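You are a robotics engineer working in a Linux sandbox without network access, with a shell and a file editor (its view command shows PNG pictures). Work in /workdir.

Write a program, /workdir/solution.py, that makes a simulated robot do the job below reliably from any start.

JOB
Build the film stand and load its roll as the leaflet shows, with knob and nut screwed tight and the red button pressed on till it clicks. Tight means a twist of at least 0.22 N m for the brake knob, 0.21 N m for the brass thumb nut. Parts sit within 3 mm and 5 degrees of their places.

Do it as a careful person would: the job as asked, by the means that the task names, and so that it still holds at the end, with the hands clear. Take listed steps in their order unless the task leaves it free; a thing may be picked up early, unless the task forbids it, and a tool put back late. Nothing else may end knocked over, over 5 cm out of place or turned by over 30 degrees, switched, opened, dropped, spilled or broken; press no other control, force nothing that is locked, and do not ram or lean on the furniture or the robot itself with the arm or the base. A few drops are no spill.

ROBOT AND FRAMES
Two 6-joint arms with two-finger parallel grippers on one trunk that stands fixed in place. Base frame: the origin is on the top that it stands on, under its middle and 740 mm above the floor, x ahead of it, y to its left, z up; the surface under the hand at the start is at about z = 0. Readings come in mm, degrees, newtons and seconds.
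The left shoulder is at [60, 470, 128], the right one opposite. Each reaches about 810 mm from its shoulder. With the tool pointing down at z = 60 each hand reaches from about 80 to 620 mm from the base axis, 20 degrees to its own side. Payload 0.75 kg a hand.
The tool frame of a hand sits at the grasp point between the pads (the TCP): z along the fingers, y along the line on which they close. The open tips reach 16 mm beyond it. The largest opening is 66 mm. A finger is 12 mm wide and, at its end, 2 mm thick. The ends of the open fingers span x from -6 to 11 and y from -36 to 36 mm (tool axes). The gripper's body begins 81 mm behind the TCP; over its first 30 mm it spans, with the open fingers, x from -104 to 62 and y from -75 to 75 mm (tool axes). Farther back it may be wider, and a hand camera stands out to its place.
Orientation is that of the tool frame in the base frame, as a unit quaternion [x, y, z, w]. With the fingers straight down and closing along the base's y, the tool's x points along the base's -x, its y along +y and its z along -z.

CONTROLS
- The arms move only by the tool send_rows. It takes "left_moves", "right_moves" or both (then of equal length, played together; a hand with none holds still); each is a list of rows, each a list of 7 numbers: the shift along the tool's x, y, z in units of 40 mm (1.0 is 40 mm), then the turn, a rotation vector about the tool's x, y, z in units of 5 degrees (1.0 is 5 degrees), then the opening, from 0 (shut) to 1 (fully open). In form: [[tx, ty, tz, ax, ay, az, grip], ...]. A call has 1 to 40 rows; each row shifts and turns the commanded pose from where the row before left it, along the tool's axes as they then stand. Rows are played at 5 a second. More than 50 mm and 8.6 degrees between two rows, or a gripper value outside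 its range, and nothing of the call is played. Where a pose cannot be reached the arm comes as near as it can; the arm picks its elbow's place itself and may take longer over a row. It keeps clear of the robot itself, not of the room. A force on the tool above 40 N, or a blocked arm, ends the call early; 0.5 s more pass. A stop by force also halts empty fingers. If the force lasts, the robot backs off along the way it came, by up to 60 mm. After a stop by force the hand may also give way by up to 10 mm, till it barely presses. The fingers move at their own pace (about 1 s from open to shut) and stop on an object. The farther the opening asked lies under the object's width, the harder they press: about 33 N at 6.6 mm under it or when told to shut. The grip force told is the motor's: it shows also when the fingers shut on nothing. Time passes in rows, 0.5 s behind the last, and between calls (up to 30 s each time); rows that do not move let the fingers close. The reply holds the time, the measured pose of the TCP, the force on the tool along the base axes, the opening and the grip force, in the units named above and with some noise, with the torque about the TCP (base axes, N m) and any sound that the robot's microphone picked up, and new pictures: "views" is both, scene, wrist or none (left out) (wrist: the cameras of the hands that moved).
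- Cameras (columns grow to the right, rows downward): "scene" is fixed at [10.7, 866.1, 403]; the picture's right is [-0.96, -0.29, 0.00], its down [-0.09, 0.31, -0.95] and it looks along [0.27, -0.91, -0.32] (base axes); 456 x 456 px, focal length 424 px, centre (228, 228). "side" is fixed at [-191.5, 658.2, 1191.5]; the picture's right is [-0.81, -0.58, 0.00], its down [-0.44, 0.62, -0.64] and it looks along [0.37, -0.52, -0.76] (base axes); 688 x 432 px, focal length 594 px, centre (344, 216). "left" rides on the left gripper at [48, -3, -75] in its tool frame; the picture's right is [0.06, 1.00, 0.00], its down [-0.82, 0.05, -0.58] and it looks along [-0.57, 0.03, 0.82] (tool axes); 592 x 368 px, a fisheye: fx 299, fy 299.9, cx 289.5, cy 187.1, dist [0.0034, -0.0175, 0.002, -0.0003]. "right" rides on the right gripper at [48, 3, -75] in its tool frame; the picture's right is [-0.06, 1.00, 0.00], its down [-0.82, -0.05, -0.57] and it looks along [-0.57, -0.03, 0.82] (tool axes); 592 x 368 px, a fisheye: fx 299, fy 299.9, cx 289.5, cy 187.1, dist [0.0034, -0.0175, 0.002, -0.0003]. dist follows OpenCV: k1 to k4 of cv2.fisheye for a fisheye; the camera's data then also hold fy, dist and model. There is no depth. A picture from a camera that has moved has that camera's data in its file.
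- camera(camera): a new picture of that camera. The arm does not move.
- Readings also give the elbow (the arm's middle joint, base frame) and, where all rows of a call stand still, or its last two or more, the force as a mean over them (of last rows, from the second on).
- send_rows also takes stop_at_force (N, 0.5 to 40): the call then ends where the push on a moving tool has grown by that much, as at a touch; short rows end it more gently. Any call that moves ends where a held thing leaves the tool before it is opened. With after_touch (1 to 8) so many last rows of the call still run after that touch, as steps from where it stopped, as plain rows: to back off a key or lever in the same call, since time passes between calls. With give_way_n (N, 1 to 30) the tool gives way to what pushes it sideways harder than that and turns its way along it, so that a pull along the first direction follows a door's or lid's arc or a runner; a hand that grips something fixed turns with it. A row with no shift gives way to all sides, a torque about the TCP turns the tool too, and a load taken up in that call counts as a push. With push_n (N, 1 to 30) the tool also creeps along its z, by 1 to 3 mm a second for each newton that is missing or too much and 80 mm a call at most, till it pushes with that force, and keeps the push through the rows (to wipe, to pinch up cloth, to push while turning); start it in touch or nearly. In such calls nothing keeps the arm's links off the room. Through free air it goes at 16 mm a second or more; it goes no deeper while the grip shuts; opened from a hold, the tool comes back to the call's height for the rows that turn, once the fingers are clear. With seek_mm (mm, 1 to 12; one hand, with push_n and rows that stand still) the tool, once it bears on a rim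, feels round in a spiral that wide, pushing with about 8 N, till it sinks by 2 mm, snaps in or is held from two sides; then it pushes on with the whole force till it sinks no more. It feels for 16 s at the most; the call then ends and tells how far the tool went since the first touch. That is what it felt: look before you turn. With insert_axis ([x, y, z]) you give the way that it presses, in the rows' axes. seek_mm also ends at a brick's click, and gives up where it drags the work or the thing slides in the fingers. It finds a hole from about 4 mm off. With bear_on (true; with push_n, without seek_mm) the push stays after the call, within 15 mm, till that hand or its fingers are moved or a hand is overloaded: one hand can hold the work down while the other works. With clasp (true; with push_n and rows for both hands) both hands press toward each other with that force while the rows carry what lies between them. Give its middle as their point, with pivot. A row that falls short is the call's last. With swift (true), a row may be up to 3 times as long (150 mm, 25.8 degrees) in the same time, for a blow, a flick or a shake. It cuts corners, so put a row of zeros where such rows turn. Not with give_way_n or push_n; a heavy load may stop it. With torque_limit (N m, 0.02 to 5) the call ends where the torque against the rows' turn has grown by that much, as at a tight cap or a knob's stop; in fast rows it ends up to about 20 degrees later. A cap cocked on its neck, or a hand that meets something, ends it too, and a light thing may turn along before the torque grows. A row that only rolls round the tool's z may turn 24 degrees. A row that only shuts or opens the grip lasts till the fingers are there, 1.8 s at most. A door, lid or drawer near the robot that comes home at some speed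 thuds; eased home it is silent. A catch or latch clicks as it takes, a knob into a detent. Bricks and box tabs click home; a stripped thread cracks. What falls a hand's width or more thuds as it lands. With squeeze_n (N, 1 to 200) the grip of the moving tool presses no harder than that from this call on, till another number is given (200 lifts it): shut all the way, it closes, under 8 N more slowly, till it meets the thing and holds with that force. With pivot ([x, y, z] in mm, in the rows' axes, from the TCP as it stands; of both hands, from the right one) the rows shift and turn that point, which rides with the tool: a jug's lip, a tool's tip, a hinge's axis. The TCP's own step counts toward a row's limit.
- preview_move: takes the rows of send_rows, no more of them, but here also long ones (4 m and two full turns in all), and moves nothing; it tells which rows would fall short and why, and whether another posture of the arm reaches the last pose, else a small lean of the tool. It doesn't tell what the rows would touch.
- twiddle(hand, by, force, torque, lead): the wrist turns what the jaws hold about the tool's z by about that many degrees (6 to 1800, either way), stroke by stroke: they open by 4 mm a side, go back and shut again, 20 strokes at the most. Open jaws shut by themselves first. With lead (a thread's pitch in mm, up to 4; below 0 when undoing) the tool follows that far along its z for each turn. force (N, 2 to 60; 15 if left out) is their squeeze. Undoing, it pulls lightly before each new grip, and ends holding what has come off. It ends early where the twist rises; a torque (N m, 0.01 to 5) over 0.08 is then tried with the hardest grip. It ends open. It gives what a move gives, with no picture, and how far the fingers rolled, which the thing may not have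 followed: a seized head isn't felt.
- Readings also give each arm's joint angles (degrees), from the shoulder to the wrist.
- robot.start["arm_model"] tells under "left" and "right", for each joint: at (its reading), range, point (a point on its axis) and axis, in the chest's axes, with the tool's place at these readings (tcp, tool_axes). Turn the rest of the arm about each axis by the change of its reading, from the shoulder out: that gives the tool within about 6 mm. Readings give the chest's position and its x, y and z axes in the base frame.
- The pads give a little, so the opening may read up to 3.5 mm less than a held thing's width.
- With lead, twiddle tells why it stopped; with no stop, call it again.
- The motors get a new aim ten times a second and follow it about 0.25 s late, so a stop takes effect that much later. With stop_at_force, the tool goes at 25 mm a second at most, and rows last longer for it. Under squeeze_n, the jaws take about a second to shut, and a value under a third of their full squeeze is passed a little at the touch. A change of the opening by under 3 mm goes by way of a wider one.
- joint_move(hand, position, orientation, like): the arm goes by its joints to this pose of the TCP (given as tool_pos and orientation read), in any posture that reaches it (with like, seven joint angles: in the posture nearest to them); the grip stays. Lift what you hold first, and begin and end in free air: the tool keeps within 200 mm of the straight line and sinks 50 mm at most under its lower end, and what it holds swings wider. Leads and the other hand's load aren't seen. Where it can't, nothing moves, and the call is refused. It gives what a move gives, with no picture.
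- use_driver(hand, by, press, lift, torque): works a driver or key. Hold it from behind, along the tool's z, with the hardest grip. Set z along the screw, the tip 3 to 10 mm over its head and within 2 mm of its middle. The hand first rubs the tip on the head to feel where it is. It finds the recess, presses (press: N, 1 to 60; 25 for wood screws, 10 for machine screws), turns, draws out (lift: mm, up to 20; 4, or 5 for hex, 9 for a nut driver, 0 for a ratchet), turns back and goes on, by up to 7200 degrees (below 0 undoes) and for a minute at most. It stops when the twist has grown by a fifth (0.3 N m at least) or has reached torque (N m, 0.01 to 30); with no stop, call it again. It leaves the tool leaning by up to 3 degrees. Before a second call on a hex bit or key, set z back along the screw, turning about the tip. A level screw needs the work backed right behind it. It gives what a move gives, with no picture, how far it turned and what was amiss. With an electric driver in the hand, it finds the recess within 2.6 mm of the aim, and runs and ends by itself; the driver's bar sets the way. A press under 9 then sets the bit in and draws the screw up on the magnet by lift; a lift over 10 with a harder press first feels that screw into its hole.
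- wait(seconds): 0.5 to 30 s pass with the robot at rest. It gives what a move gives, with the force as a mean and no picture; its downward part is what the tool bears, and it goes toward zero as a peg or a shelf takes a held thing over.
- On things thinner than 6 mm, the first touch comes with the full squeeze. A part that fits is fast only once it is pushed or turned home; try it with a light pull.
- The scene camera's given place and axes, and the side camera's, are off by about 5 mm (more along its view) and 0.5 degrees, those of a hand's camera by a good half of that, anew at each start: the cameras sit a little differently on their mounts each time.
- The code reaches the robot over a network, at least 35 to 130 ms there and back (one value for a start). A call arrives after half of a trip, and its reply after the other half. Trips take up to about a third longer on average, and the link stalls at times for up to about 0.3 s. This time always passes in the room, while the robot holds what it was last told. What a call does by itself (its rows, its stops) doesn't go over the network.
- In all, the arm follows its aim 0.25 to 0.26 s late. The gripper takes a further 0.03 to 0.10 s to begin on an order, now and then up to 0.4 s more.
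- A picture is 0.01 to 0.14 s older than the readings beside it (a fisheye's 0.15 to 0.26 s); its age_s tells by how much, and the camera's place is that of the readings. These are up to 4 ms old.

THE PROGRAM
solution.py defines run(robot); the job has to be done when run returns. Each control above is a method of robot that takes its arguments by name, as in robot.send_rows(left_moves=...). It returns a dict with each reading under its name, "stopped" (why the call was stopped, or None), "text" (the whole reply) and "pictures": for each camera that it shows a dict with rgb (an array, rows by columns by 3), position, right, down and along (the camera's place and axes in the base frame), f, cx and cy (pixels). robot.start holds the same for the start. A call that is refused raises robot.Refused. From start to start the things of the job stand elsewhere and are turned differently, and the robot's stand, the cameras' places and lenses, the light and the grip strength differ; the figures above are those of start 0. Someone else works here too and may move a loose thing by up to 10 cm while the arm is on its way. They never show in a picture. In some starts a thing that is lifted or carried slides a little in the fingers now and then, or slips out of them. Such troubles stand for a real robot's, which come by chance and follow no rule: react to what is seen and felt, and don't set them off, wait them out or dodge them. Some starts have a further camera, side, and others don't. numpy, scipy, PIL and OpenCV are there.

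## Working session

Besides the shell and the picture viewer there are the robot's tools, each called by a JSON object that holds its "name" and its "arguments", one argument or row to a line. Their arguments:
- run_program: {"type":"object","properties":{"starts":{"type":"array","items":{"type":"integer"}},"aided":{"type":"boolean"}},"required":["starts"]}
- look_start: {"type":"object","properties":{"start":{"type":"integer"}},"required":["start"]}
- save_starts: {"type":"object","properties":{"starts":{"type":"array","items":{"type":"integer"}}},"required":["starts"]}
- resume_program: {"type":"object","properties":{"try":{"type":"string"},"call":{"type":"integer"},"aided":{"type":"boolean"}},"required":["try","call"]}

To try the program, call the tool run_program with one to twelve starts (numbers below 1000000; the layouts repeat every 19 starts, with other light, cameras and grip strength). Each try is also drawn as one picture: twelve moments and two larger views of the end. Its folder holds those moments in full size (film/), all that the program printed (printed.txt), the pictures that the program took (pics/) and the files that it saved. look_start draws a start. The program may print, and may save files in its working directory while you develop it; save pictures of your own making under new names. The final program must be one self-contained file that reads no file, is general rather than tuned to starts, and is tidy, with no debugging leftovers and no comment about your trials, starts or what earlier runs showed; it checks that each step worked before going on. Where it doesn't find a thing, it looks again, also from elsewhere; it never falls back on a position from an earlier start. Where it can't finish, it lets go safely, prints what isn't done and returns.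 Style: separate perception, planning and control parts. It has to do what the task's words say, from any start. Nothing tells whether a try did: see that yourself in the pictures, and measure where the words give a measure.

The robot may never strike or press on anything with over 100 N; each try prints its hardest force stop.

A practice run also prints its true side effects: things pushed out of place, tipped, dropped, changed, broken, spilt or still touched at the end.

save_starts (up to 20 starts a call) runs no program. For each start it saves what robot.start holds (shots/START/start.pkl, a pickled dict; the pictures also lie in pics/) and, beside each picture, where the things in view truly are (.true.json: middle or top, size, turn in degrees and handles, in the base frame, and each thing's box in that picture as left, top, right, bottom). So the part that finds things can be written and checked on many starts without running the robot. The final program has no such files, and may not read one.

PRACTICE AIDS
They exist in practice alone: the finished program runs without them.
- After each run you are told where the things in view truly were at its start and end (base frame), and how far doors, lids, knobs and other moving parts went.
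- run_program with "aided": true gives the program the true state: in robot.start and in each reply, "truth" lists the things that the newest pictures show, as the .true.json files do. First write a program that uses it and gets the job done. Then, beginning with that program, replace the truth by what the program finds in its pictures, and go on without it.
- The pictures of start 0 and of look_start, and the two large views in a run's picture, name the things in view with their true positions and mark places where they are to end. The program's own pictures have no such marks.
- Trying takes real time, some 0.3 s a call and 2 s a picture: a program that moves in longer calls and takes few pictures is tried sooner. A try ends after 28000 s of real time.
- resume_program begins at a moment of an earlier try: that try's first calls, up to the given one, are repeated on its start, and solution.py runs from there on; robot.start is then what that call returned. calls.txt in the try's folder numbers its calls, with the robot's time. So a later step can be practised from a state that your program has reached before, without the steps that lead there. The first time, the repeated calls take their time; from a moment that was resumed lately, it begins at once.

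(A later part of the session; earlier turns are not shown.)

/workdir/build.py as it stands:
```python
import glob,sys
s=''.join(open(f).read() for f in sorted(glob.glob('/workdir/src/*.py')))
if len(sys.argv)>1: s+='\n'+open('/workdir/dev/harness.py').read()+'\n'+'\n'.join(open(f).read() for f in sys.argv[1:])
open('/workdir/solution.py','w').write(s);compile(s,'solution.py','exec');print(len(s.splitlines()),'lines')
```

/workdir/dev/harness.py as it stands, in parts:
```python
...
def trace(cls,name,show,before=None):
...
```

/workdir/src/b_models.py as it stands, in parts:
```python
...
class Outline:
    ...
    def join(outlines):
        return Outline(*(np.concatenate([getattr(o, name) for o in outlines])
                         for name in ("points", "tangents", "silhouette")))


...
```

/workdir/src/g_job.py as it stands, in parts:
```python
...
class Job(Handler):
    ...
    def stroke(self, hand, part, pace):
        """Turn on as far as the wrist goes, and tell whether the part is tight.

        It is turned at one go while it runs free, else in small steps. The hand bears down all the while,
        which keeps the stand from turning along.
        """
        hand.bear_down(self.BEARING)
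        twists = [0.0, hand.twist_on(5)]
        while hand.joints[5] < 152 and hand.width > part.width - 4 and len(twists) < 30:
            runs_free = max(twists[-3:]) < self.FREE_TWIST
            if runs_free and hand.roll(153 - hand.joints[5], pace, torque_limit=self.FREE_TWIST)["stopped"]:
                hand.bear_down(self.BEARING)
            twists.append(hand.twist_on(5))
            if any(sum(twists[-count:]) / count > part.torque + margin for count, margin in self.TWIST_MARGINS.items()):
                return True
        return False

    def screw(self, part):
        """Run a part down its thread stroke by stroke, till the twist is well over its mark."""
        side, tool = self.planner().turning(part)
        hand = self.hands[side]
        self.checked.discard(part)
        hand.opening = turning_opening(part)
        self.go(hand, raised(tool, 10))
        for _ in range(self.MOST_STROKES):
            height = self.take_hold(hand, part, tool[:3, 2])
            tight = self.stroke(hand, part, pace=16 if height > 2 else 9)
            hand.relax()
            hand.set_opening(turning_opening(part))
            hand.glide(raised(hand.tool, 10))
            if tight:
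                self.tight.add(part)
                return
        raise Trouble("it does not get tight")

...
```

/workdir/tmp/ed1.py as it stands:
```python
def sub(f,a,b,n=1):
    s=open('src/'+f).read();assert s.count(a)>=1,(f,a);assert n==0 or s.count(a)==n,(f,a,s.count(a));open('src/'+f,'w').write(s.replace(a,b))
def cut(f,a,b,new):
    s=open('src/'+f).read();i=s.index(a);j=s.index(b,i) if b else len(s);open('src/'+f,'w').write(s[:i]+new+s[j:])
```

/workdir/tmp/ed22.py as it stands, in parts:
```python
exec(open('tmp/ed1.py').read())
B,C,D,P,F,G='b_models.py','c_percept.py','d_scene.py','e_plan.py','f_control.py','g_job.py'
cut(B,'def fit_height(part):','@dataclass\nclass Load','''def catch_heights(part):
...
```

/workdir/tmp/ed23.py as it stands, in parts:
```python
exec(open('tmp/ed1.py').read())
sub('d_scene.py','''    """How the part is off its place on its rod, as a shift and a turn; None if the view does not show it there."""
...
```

View /workdir/tmp/z2.png

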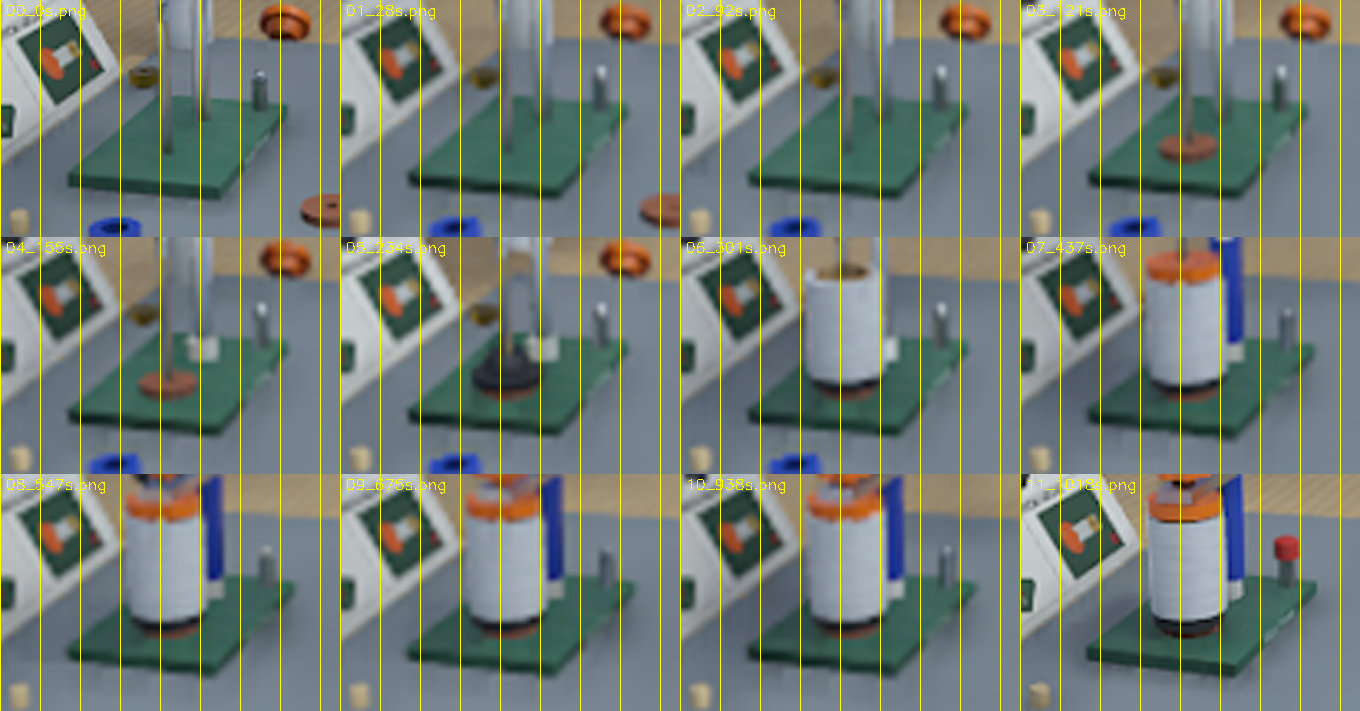

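```bash
cd /workdir && cat > tmp/z3.py <<'EOF'
import re,glob,sys,numpy as np
for d in sorted(glob.glob(f'runs/{sys.argv[1]}_start*')):
    tr=open(d+'/trace.txt').read()
    out=[]
    for name in ('brake knob','thumb nut'):
        secs=[s for s in re.split(r'(?=^CP )',tr,flags=re.M) if re.match(r'CP \d+ advance .*'+name,s) and 'twist_on' in s]
        if not secs: out.append('-');continue
        tw=[float(x) for x in re.findall(r'twist_on n\d+ (\S+)',secs[-1])]
        free=[t for t in tw if t<0.14]
        out.append('%s free %.2f±%.2f last %s'%(name[-4:],np.mean(free),np.std(free),' '.join('%.2f'%t for t in tw[-6:])))
    print(d[5:],' | '.join(out))
EOF
python3 tmp/z3.py 030; grep -h "heard" runs/030_start2[47]/trace.txt | sed 's/\[[0-9]* /[/' | cut -c1-170 | sort | uniq -c
```

```text
030_start24 knob free 0.06±0.03 last 0.07 0.29 0.33 0.39 0.37 0.40 |  nut free 0.05±0.03 last 0.05 0.09 0.02 0.04 0.33 0.48
030_start27 knob free 0.06±0.03 last 0.28 0.31 0.34 0.33 0.38 0.40 |  nut free 0.05±0.02 last 0.03 0.05 0.04 0.37 0.39 0.50
030_start28 knob free 0.06±0.03 last 0.27 0.28 0.32 0.35 0.37 0.41 |  nut free 0.06±0.03 last 0.06 0.04 0.05 0.27 0.39 0.42
030_start29 knob free 0.06±0.03 last 0.03 0.30 0.30 0.35 0.35 0.42 |  nut free 0.04±0.03 last 0.06 0.06 0.03 0.03 0.46 0.49
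030_start30 knob free 0.06±0.02 last 0.15 0.19 0.26 0.28 0.46 0.53 |  nut free 0.05±0.01 last 0.03 0.06 0.04 0.31 0.39 0.43
030_start31 knob free 0.05±0.02 last 0.32 0.29 0.33 0.36 0.37 0.41 |  nut free 0.06±0.03 last 0.08 0.03 0.04 0.11 0.39 0.41
030_start32 - | -
030_start33 knob free 0.06±0.02 last 0.10 0.05 0.06 0.05 0.37 0.53 |  nut free 0.05±0.02 last 0.32 0.25 0.17 0.28 0.21 0.54
030_start34 knob free 0.05±0.03 last 0.07 0.30 0.30 0.37 0.36 0.41 |  nut free 0.05±0.03 last 0.08 0.08 0.01 0.04 0.33 0.47
030_start35 knob free 0.06±0.03 last 0.06 0.06 0.06 0.12 0.41 0.53 |  nut free 0.05±0.02 last 0.06 0.07 0.04 0.09 0.42 0.50
030_start36 knob free 0.06±0.02 last 0.29 0.31 0.34 0.39 0.34 0.42 |  nut free 0.05±0.04 last 0.07 0.19 0.17 0.21 0.17 0.62
030_start37 knob free 0.09±0.02 last 0.11 0.08 0.34 0.34 0.43 0.42 |  nut free 0.05±0.02 last 0.04 0.07 0.07 0.06 0.39 0.46
      2    [send_rows stopped: None heard: snap]
      2    [send_rows stopped: stopped in row 13 (right hand): the torque grew by the amount asked; the commanded pose is now the measured one heard: None]
      1    [send_rows stopped: stopped in row 15 (left hand): the torque grew by the amount asked; the commanded pose is now the measured one heard: None]
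      1    [send_rows stopped: stopped in row 2 (left hand): it sank and bears again, or is held from two sides; the commanded pose is now the measured one heard: None]
      1    [send_rows stopped: stopped in row 21 (left hand): the torque grew by the amount asked; the commanded pose is now the measured one heard: None]
```

```bash
cd /workdir && cat src/b_models.py | sed -n 1,260p
```

```text
# ======================================================================================
# Models: solids, the parts, the stand, the arm and its gripper
# ======================================================================================

@dataclass
class Outline:
    """Points on the edges of a solid. On its silhouette, tangent x sight line points inward."""
    points: np.ndarray
    tangents: np.ndarray
    silhouette: np.ndarray

    def __len__(self):
        return len(self.points)

    def __getitem__(self, keep):
        return Outline(self.points[keep], self.tangents[keep], self.silhouette[keep])

    def moved(self, p):
        return Outline(apply(p, self.points), self.tangents @ p[:3, :3].T, self.silhouette)

    @staticmethod
    def join(outlines):
        return Outline(*(np.concatenate([getattr(o, name) for o in outlines])
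                         for name in ("points", "tangents", "silhouette")))


def visible_edges(points, tangents, first, second, convex, eye):
    """Those edge points that show from the eye, given the normals of the two faces at each."""
    sight = eye - points
    facing_first, facing_second = (first * sight).sum(1) > 0, (second * sight).sum(1) > 0
    silhouette = facing_first != facing_second
    keep = (facing_first & facing_second) | (silhouette & convex)
    side = np.where((cross(sight, tangents) * (first + second)).sum(1) > 0, -1, 1)
    return Outline(points, tangents * side[:, None], silhouette)[keep]


def spread(start, end, spacing):
    """Evenly spaced points on a line, and its direction at each."""
    start, end = np.asarray(start, float), np.asarray(end, float)
    count = max(1, round(np.linalg.norm(end - start) / spacing))
    shares = (np.arange(count) + 0.5) / count
    return start + shares[:, None] * (end - start), np.tile(unit(end - start), (count, 1))


class Lathe:
    """A turned solid, given by its (radius, height) profile from the bottom up the outside.

    Radii beyond `lobed_from` are those of a six-lobed star with grooves `groove` deep.
    """

    def __init__(self, profile, at=(0, 0), groove=0.0, lobed_from=np.inf, spacing=2.5):
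        self.at = np.array([*at, 0.0])
        self.spacing, self.groove, self.lobed_from = spacing, groove, lobed_from
        corners = np.array(profile, float)
        runs = unit(np.roll(corners, -1, 0) - corners)
        self.walls = [(a, b) for a, b in zip(corners, np.roll(corners, -1, 0))
                      if b[1] > a[1] and min(a[0], b[0]) > 0]
        self.slabs = np.array([(a[1], b[1], min(a[0], b[0]), max(a[0], b[0])) for a, b in self.walls])
        rings = [self._ring(corner, before, after)
                 for corner, before, after in zip(corners, np.roll(runs, 1, 0), runs)
                 if corner[0] > 0 and before @ after < 0.97]
        self.rings = [np.concatenate(column) for column in zip(*rings)]
        self.mantles = [self._mantle(a, b) for a, b in self.walls if b[1] - a[1] > 2.5]

    def _rim(self, radius, angles):
        """Points and outward normals of the cross-section with that (greatest) radius."""
        depth = self.groove if radius > self.lobed_from else 0.0
        reach, slope = radius - depth * (1 - np.cos(6 * angles)) / 2, -3 * depth * np.sin(6 * angles)
        outward = np.c_[np.cos(angles), np.sin(angles), 0 * angles]
        around = cross(UP, outward)
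        return outward * reach[:, None], unit(outward * reach[:, None] - around * slope[:, None])

    def _ring(self, corner, before, after):
        count = max(12, round(2 * np.pi * corner[0] / self.spacing))
        points, outward = self._rim(corner[0], np.arange(count) * 2 * np.pi / count)
        first, second = (outward * run[1] - UP * run[0] for run in (before, after))
        convex = np.full(count, before[0] * after[1] - before[1] * after[0] > 0)
        return points + UP * corner[1], cross(UP, outward), first, second, convex

    def _mantle(self, low, high):
        angles = np.radians(np.arange(0, 361, 2.0))
        (bottom, outward), (top, _) = self._rim(low[0], angles), self._rim(high[0], angles)
        count = round((high[1] - low[1]) / self.spacing)
        normals = outward * (high[1] - low[1]) - UP * (high[0] - low[0])
        return bottom + UP * low[1], top + UP * high[1], normals, (np.arange(count)[:, None] + 0.5) / count

    def outline(self, eye):
        eye = eye - self.at
        pieces = [visible_edges(*self.rings, eye)]
        for low, high, normals, shares in self.mantles:
            facing = (normals * (eye - low)).sum(1)
            for k in np.flatnonzero(facing[:-1] * facing[1:] < 0):
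                rise = high[k] - low[k]
                pieces.append(Outline(low[k] + shares * rise, np.sign(facing[k]) * unit(rise) + 0 * shares,
                                      np.ones(len(shares), bool)))
        return Outline.join(pieces).moved(pose(self.at))

    def hides(self, points, eye, margin):
        """Which points lie behind the solid, grown by the margin, as seen from the eye."""
        start, sight = points - self.at, eye - points
        low, high, inner, outer = self.slabs.T
        radius = outer if margin > 0 else inner - self.groove * (inner > self.lobed_from)
        climb = np.where(abs(sight[:, 2:]) < 1e-9, 1e-9, sight[:, 2:])
        ends = (low - margin - start[:, 2:]) / climb, (high + margin - start[:, 2:]) / climb
        enter, leave = np.maximum(np.minimum(*ends), 0), np.minimum(np.maximum(*ends), 1)
        nearest = -(start * sight)[:, :2].sum(1) / np.maximum((sight[:, :2] ** 2).sum(1), 1e-9)
        share = np.clip(nearest[:, None], enter, np.maximum(enter, leave))
        off_axis = np.hypot(start[:, :1] + share * sight[:, :1], start[:, 1:2] + share * sight[:, 1:2])
        return ((leave > enter) & (off_axis < radius + margin)).any(1)

    def gap(self, points):
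        """Distance of points from the solid; its bores count as filled."""
        local = points - self.at
        low, high, _, outer = self.slabs.T
        sideways = np.hypot(local[..., :1], local[..., 1:2]) - outer
        lengthwise = np.maximum(low - local[..., 2:], local[..., 2:] - high)
        outside = np.hypot(np.maximum(sideways, 0), np.maximum(lengthwise, 0))
        return (outside + np.minimum(np.maximum(sideways, lengthwise), 0)).min(-1)

    def skin(self):
        """Points that cover the outer walls."""
        angles = np.radians(np.arange(0, 360, 15.0))
        levels = [corner for a, b in self.walls for corner in np.linspace(a, b, 2 + int((b[1] - a[1]) / 8))]
        return np.concatenate([self._rim(r, angles)[0] + UP * z for r, z in levels]) + self.at


class Block:
    """A box between two corners, with round holes (x, y, radius) through it from the top."""

    def __init__(self, low, high, holes=(), spacing=2.5):
        self.middle, self.half = (np.add(low, high)) / 2, np.subtract(high, low) / 2
        self.spacing, pieces, axes = spacing, [], np.eye(3)
        for k, (s, t) in itertools.product(range(3), itertools.product((-1, 1), repeat=2)):
            first, second = s * axes[k - 1], t * axes[k - 2]
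            middle = self.middle + (first + second) * self.half
            points, tangents = spread(middle - axes[k] * self.half, middle + axes[k] * self.half, spacing)
            pieces.append((points, tangents, points * 0 + first, points * 0 + second))
        angles = np.radians(np.arange(0, 360, 22.5))
        outward = np.c_[np.cos(angles), np.sin(angles), 0 * angles]
        for (x, y, radius), s in itertools.product(holes, (-1, 1)):
            points = outward * radius + [x, y, self.middle[2] + s * self.half[2]]
            pieces.append((points, cross(UP, outward), outward * 0 + s * UP, outward * 0 + s * UP))
        self.edges = [np.concatenate(column) for column in zip(*pieces)]

    def outline(self, eye):
        return visible_edges(*self.edges, True, eye)

    def hides(self, points, eye, margin):
        start, sight = points - self.middle, eye - points
        sight = np.where(abs(sight) < 1e-9, 1e-9, sight)
        ends = (-self.half - margin - start) / sight, (self.half + margin - start) / sight
        return np.minimum(np.maximum(*ends).min(1), 1) > np.maximum(np.minimum(*ends).max(1), 0)

    def gap(self, points):
        beyond = abs(points - self.middle) - self.half
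        return np.linalg.norm(np.maximum(beyond, 0), axis=-1) + np.minimum(beyond.max(-1), 0)

    def skin(self):
        return self.edges[0][::2]


class Slab(Block):
    """A flat block that is known by the border of its top; where its sides look like the top, by the far border."""

    def __init__(self, low, high, spacing, sides_alike):
        super().__init__(low, high, spacing=spacing)
        self.sides_alike = sides_alike

    def outline(self, eye):
        edges = super().outline(eye)
        on_top = edges.points[:, 2] > self.middle[2] + self.half[2] - 1e-6
        edges = edges[on_top & (edges.silhouette | (not self.sides_alike))]
        return Outline(edges.points, edges.tangents, np.ones(len(edges), bool))

    def hides(self, points, eye, margin):
        return super().hides(points, eye, margin) & (margin > 0)


@dataclass(frozen=True)
class Colour:
    """Mean and spread of log red over green, log blue over green and log brightness.

    Colours are measured against the grey of the board. An edge of another colour still counts by `stray`.
    """
    LENIENT = 0.4
    mean: tuple
    spread: tuple
    stray: float = 0.12

    def likeness(self, tints):
        off = (tints - np.float32(self.mean)) / np.float32(self.spread)
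        return 1 / (1 + ((off * off).sum(-1) / 6) ** 3)


@dataclass
class Body:
    """A solid at a pose."""
    solid: object
    pose: np.ndarray
    colour: Colour = None

    def moved(self, p):
        return Body(self.solid, p @ self.pose, self.colour)

    def outline(self, eye):
        local_eye = apply(invert(self.pose), eye)
        edges = self.solid.outline(local_eye)
        edges = edges[~self.solid.hides(edges.points, local_eye, -0.3)]
        backed = self.solid.hides(edges.points, 2 * edges.points - local_eye, -0.3)
        return Outline(edges.points, edges.tangents, edges.silhouette & ~backed).moved(self.pose)

    def hides(self, points, eye, margin):
        back = invert(self.pose)
        return self.solid.hides(apply(back, points), apply(back, eye), margin)

    def gap(self, points):
        return self.solid.gap(apply(invert(self.pose), points))

    def skin(self):
        return apply(self.pose, self.solid.skin())


def tube(bore, outer, height):
    return Lathe([(bore, 0), (outer, 0), (outer, height), (bore, height)])


def rod(at, shoulder, top):
    """A rod on the plate: 8 mm thick at its end, and 14 mm thick up to its shoulder if it has one."""
    foot = [(7, PLATE_TOP), (7, shoulder - 1), (6, shoulder), (4, shoulder)] if shoulder else [(4, PLATE_TOP)]
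    return Lathe([(0, PLATE_TOP), *foot, (4, top - 1), (3, top), (0, top)], at=at)


# The stand's frame lies on the table under the middle of its plate; x points away from the robot.
# The board's frame is the same, until the stand is pushed about on the board.
BOARD_TOP, PLATE_TOP = 12.0, 26.0
GREY = Colour((0.0, 0.0, 0.0), (0.035, 0.045, 0.4))
GREEN = Colour((-0.47, -0.28, -0.45), (0.11, 0.11, 0.4))
BOARD = Slab((-170, -330, 0), (130, 330, BOARD_TOP), 8, sides_alike=False)
PLATE = Slab((-59.7, -94.7, BOARD_TOP), (59.7, 94.7, PLATE_TOP), 4, sides_alike=True)
SPINDLE = rod((0, 40), None, 151.2)
POST = rod((0, -40), 132, 151.2)
STUD = rod((-40, -75), 52.5, 61.5)
PEG = Lathe([(0, BOARD_TOP), (6, BOARD_TOP), (6, 26), (0, 26)], at=(60, 170))
WHITE = Colour((0.05, -0.07, 0.5), (0.07, 0.08, 0.4))
LEAFLET = Slab((0, -210, -80), (300, 210, 0), 10, sides_alike=False)
LEAFLET_BEHIND_STAND = pose((145, 0, 5), about_y(-60))
# The bench has a wall behind it, a rack on its right and a shelf above it.
WALLS = [Block((350, -700, 0), (450, 700, 900), spacing=100), Block((-700, -700, 0), (450, -608, 900), spacing=100),
         Block((0, -700, 690), (450, 700, 900), spacing=100)]
# What the robot itself has standing on the bench, in the base frame.
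MAST = [Body(Lathe([(0, 0), (53, 0), (53, 46), (43, 46), (43, 105), (0, 105)]), pose()),
        Body(Lathe([(0, 0), (24, 0), (24, 600), (0, 600)]), pose((-12, 0, 107), about_y(-19)))]
PEDESTALS = [Body(Lathe([(0, 0), (105, 0), (105, 20), (60, 20), (60, 140), (0, 140)]), pose((60, y, 0)))
             for y in (470, -470)]


@dataclass(eq=False)
class Part:
    """A part in its own frame: z runs up from its underside, as it is to sit on the stand."""
```

```bash
cd /workdir && cp solution.py bak/solution_033.py && cat > tmp/ed24.py <<'EOF'
exec(open('tmp/ed1.py').read())
sub('g_job.py','''        """Turn on as far as the wrist goes, and tell whether the part is tight.
''','''        """Turn on as far as the wrist goes. Gives the twist that the part has taken if it is tight, else None.
''')
sub('g_job.py','''            if any(sum(twists[-count:]) / count > part.torque + margin for count, margin in self.TWIST_MARGINS.items()):
                return True
        return False
''','''            for count, margin in self.TWIST_MARGINS.items():
                if (twist := sum(twists[-count:]) / count) > part.torque + margin:
                    return twist
        return None
''')
sub('g_job.py','''            tight = self.stroke(hand, part, pace=16 if height > 2 else 9)
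''','''            twist = self.stroke(hand, part, pace=16 if height > 2 else 9)
''')
sub('g_job.py','''            if tight:
                self.tight.add(part)
''','''            if twist:
                print(f"{part.name}: tightened with a twist of {twist:.2f} N m")
                self.tight.add(part)
''')
EOF
python3 tmp/ed24.py && python3 build.py && diff bak/solution_033.py solution.py; awk 'length>120' solution.py | wc -l; python3 -m pyflakes solution.py 2>&1 | head; sed -n 260,471p src/b_models.py
```

```text
2331 lines
2275c2275
<         """Turn on as far as the wrist goes, and tell whether the part is tight.
---
>         """Turn on as far as the wrist goes. Gives the twist that the part has taken if it is tight, else None.
2287,2289c2287,2290
<             if any(sum(twists[-count:]) / count > part.torque + margin for count, margin in self.TWIST_MARGINS.items()):
<                 return True
<         return False
---
>             for count, margin in self.TWIST_MARGINS.items():
>                 if (twist := sum(twists[-count:]) / count) > part.torque + margin:
>                     return twist
>         return None
2300c2301
<             tight = self.stroke(hand, part, pace=16 if height > 2 else 9)
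---
>             twist = self.stroke(hand, part, pace=16 if height > 2 else 9)
2304c2305,2306
<             if tight:
---
>             if twist:
>                 print(f"{part.name}: tightened with a twist of {twist:.2f} N m")
0
python3.13: No module named pyflakes
    """A part in its own frame: z runs up from its underside, as it is to sit on the stand."""
    name: str
    solid: object
    colour: Colour
    place: tuple            # where the frame's origin belongs, in the stand's frame
    band: tuple             # the heights between which the pads take it
    width: float            # its width there
    reversible: bool = False
    period: float = 0.0     # it looks alike after this turn about z; 0 for any turn
    torque: float = 0.0     # the twist at which it is tight, in N m, if it is screwed on

    def skin(self):
        return self.solid.skin()

    @property
    def height(self):
        return self.skin[:, 2].max()

    @property
    def radius(self):
        return np.linalg.norm(self.skin[:, :2], axis=1).max()

    @property
    def to_middle(self):
        return pose(UP * self.height / 2)

    def at(self, where, stray=Colour.stray):
        return Body(self.solid, where, replace(self.colour, stray=stray))

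    def middle(self, where):
        return apply(where, UP * self.height / 2)


ORANGE = Colour((0.87, -0.8, -0.25), (0.18, 0.32, 0.45))
DISC = Part("brake disc", tube(4.5, 22, 8), Colour((0.6, -0.32, -0.5), (0.07, 0.09, 0.5)),
            (0, 40, 26), (0, 8), 44, reversible=True)
COLLAR = Part("collar", tube(7.5, 12, 16), Colour((0.06, -0.08, 0.3), (0.06, 0.07, 0.5)),
              (0, -40, 26), (0, 16), 24, reversible=True)
LOWER_PLUG = Part("lower core plug",
                  Lathe([(4.5, 0), (28, 0), (28, 8), (18.7, 8), (18.7, 19), (15.5, 23), (4.5, 23)]),
                  Colour((0.01, 0.02, -1.12), (0.07, 0.07, 0.28)), (0, 40, 34), (8, 19), 37.4)
ROLL = Part("film roll",
            Lathe([(19, 0), (22, 0), (22, 2.4), (28.8, 2.4), (28.8, 77.6), (22, 77.6), (22, 80), (19, 80)]),
            Colour((0.06, -0.04, 0.2), (0.07, 0.08, 0.4)), (0, 40, 42), (3, 77), 57.6, reversible=True)
UPPER_PLUG = Part("upper core plug",
                  Lathe([(4.4, 0), (15.5, 0), (18.7, 4), (18.7, 15), (28, 15), (28, 25), (4.4, 25)]),
                  ORANGE, (0, 40, 107), (15, 25), 56)
ROLLER = Part("guide roller", tube(7.5, 14, 88), Colour((-0.17, 0.72, -0.55), (0.2, 0.24, 0.45)),
              (0, -40, 42), (0, 88), 28, reversible=True)
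BAR = Part("bridge bar", Block((-14, -58, 0), (14, 58, 10), holes=[(0, 40, 4.6), (0, -40, 4.6)]),
           Colour((0.06, -0.03, 0.2), (0.07, 0.08, 0.7)), (0, 0, 132), (0, 10), 28, reversible=True, period=180)
KNOB = Part("brake knob",
            Lathe([(4.2, 0), (9, 0), (9, 8), (22.3, 8), (22.3, 22), (0, 22)], groove=4, lobed_from=15),
            ORANGE, (0, 40, 142), (8, 22), 37, period=60, torque=0.22)
NUT = Part("brass thumb nut", Lathe([(4.2, 0), (8, 0), (8, 5), (14.7, 5), (14.7, 16), (4.2, 16)]),
           Colour((0.33, -0.95, -0.6), (0.1, 0.2, 0.55)), (0, -40, 142), (5, 16), 29.4, torque=0.21)
BUTTON = Part("red button", Lathe([(4, 0), (11, 0), (11, 14), (8, 15.5), (4, 16.6), (0, 17)]),
              Colour((1.37, -0.08, -0.95), (0.22, 0.1, 0.55)), (-40, -75, 52.5), (0, 14), 22)
PARTS = (DISC, COLLAR, LOWER_PLUG, ROLL, UPPER_PLUG, ROLLER, BAR, KNOB, NUT, BUTTON)
SLIDING_PARTS = (DISC, COLLAR, LOWER_PLUG, UPPER_PLUG)
FASTENERS = (KNOB, NUT, BUTTON)


def rest_height(part):
    """How far above its place a part rests when it is set on its rod: a screwed one on its thread's first turn."""
    return 6.7 if part.torque else 0.0


def entry_height(part):
    """How far above its place a part has to be to pass over the end of its rod."""
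    return (STUD if part is BUTTON else SPINDLE).slabs[:, 1].max() - part.place[2]


def catch_heights(part):
    """The heights above its place at which a part may catch as it goes down.

    That is at its rod's end, on the post's shoulder or on the plug's cone; a plug may also catch deep in its bore.
    """
    if part is ROLL:
        return [LOWER_PLUG.place[2] + LOWER_PLUG.height - part.place[2]]
    if part in (COLLAR, ROLLER):
        return [BAR.place[2] - part.place[2]]
    return [entry_height(part) - depth for depth in ((0, 19) if part in (LOWER_PLUG, UPPER_PLUG) else (0,))]


@dataclass
class Load:
    """A part in the fingers: its pose in the tool's frame, and its width between the pads."""
    part: Part
    pose: np.ndarray
    width: float

    def body(self, tool):
        return self.part.at(tool @ self.pose)

    def tool_for(self, where):
        return where @ invert(self.pose)

    def sits_like(self, other):
        return distance(self.pose, other.pose) < 4 and angle_between(self.pose[:3, 2], other.pose[:3, 2]) < 5

    def opening(self, play):
        return min(FULL_OPENING, round(self.width + 2 * play))


def read_pose(reading, hand):
    return pose(reading[f"{hand}_tool_pos"], Rotation.from_quat(reading[f"{hand}_orientation"]).as_matrix())


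class Arm:
    """The kinematics of one arm. Joint angles are counted as those of the right arm."""
    UPPER_ARM, FOREARM, HAND = np.array([59.55, 0, 300]), 300.0, 199.7
    LOW, HIGH = np.array([-170, -100, 20, -165, 12, -168]), np.array([170, 68, 165, 165, 122, 168])

    def __init__(self, hand, start):
        self.hand = hand
        self.shoulder = np.add(start["chest position"], start["arm_model"][hand]["point"][1]).round()
        self.signs = np.array([-1, 1, 1, -1, 1, -1]) if hand == "left" else np.ones(6)

    def joints_of(self, reading):
        """The joint angles in a reading; from the tool's pose where it tells them, which it does more finely."""
        coarse = np.delete(reading[f"{self.hand}_joint angles"], 2) * self.signs
        fine = self.inverse(read_pose(reading, self.hand))
        return fine if fine is not None and abs(fine - coarse).max() < 1.5 else coarse

    def as_read(self, joints):
        return np.insert(joints * self.signs, 2, 0).tolist()

    def links(self, q):
        """Poses of the upper arm, the forearm, the wrist and the tool."""
        upper = pose(self.shoulder, about_z(q[0]) @ about_y(q[1]))
        fore = upper @ pose(self.UPPER_ARM, about_y(q[2]))
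        wrist = fore @ pose(UP * self.FOREARM, about_z(q[3]) @ about_y(q[4]))
        return upper, fore, wrist, wrist @ pose(UP * self.HAND, about_z(q[5]))

    def forward(self, q):
        return self.links(q)[3]

    def inverse(self, tool):
        """Joint angles for a tool pose, elbow up; None if it is out of reach."""
        wrist = tool[:3, 3] - tool[:3, 2] * self.HAND - self.shoulder
        a, b = np.linalg.norm(self.UPPER_ARM), self.FOREARM
        cosine = (wrist @ wrist - a * a - b * b) / (2 * a * b)
        if abs(cosine) > 1:
            return None
        bend, crank = np.arccos(cosine), np.arctan2(self.UPPER_ARM[0], self.UPPER_ARM[2])
        lean = np.arctan2(np.hypot(*wrist[:2]), wrist[2]) - np.arctan2(b * np.sin(bend), a + b * cosine)
        q = np.degrees([np.arctan2(wrist[1], wrist[0]), lean - crank, bend + crank])
        m = (about_z(q[0]) @ about_y(q[1] + q[2])).T @ tool[:3, :3]
        return np.r_[q, np.degrees([np.arctan2(m[1, 2], m[0, 2]), np.arccos(np.clip(m[2, 2], -1, 1)),
                                    np.arctan2(m[2, 1], -m[2, 0])])]

    def allows(self, q):
        return q is not None and bool(((q > self.LOW) & (q < self.HIGH)).all())

    def weight_torques(self, q, borne=0.0):
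        """Torque about each joint, in N m, of the arm's own weight, less the newtons that are borne under the tool."""
        upper, fore, wrist, tool = self.links(q)
        masses = [(1, 0.8, apply(upper, (20, 0, 206))), (2, 0.32, apply(fore, (0, 0, 105))),
                  (3, 0.41, apply(fore, (0, 0, 251))), (4, 0.12, apply(wrist, (0, 0, 45))),
                  (5, 0.6, apply(tool, (-12, 0, -90))), (5, -borne / 9.81, apply(tool, PAD_MIDDLE))]
        joints = [(upper, UP), (upper, upper[:3, 1]), (fore, fore[:3, 1]),
                  (wrist, fore[:3, 2]), (wrist, wrist[:3, 1]), (wrist, tool[:3, 2])]
        torques = np.zeros(6)
        for j, (link, axis) in enumerate(joints):
            x, y, _ = sum(mass * (centre - link[:3, 3]) for carrier, mass, centre in masses if carrier >= j)
            torques[j] = 9.81e-3 * (x * axis[1] - y * axis[0])
        return torques


# The gripper in its tool frame. A finger's y is counted outward from its pad.
FULL_OPENING, FINGER_TIP = 66.0, 16.5
PAD_MIDDLE = np.array([4.5, 0, 8])
FINGERS_DOWN = np.diag([-1.0, 1.0, -1.0])
FINGER_BORDER = np.array([(-26.9, 7.5, -52.7), (-1.4, 0.33, 16.9), (11.15, 0.35, 16.85),
                          (9.5, 1.73, 14.2), (20.0, 25.45, -39.1)])
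FINGER_SECTIONS = np.array([(-81, -28, 32, 42), (-45, -28, 32, 42), (-26, -17, 17.5, 20), (-12, -12, 15.5, 13),
                            (0, -7, 14, 7.7), (FINGER_TIP, -1.5, 11, 2)])
HOUSING = [((-62, -75, -111), (62, 75, -81)), ((34, -22, -100), (66, 22, -68)),
           ((-104, -25, -125), (-62, 25, -81)), ((-60, -45, -200), (45, 45, -111))]


def on_side(side, position, yaw=0.0, pitch=0.0):
    """A tool pose given for the left hand, mirrored for the right one."""
    sign = 1 if side == "left" else -1
    return pose(np.multiply(position, [1, sign, 1]), about_z(sign * yaw) @ about_y(-pitch) @ FINGERS_DOWN)


def finger_section(z):
    """Least x, greatest x and thickness of a finger at that z."""
    return [np.interp(z, FINGER_SECTIONS[:, 0], FINGER_SECTIONS[:, k]) for k in (1, 2, 3)]


def box_surface(low, high, spacing):
    """Points on the faces of a box; on its border, if it is flat."""
    ticks = [np.linspace(a, b, 1 + int(np.ceil((b - a) / spacing))) for a, b in zip(low, high)]
    points = np.stack(np.meshgrid(*ticks), -1).reshape(-1, 3)
    return points[(((points == low) | (points == high)) & np.less(low, high)).any(1)]


@functools.cache
def gripper_surface(opening):
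    """Points on the gripper, and the room that each has to keep: the more, the farther from the tips."""
    layers = []
    for z in (FINGER_TIP, 12, 6, 0, -6, -12, -19, -26, -35, -45, -57, -69):
        back, front, thickness = finger_section(z)
        layers.append(box_surface((back, opening / 2, z), (front, opening / 2 + thickness, z), 6.5 - z / 12))
    finger = np.concatenate(layers)
    points = np.concatenate([finger, finger * [1, -1, 1], *(box_surface(*box, 14 if box[0][2] > -150 else 24)
                                                            for box in HOUSING)])
    return points, 1 + 0.055 * (FINGER_TIP - points[:, 2])
```

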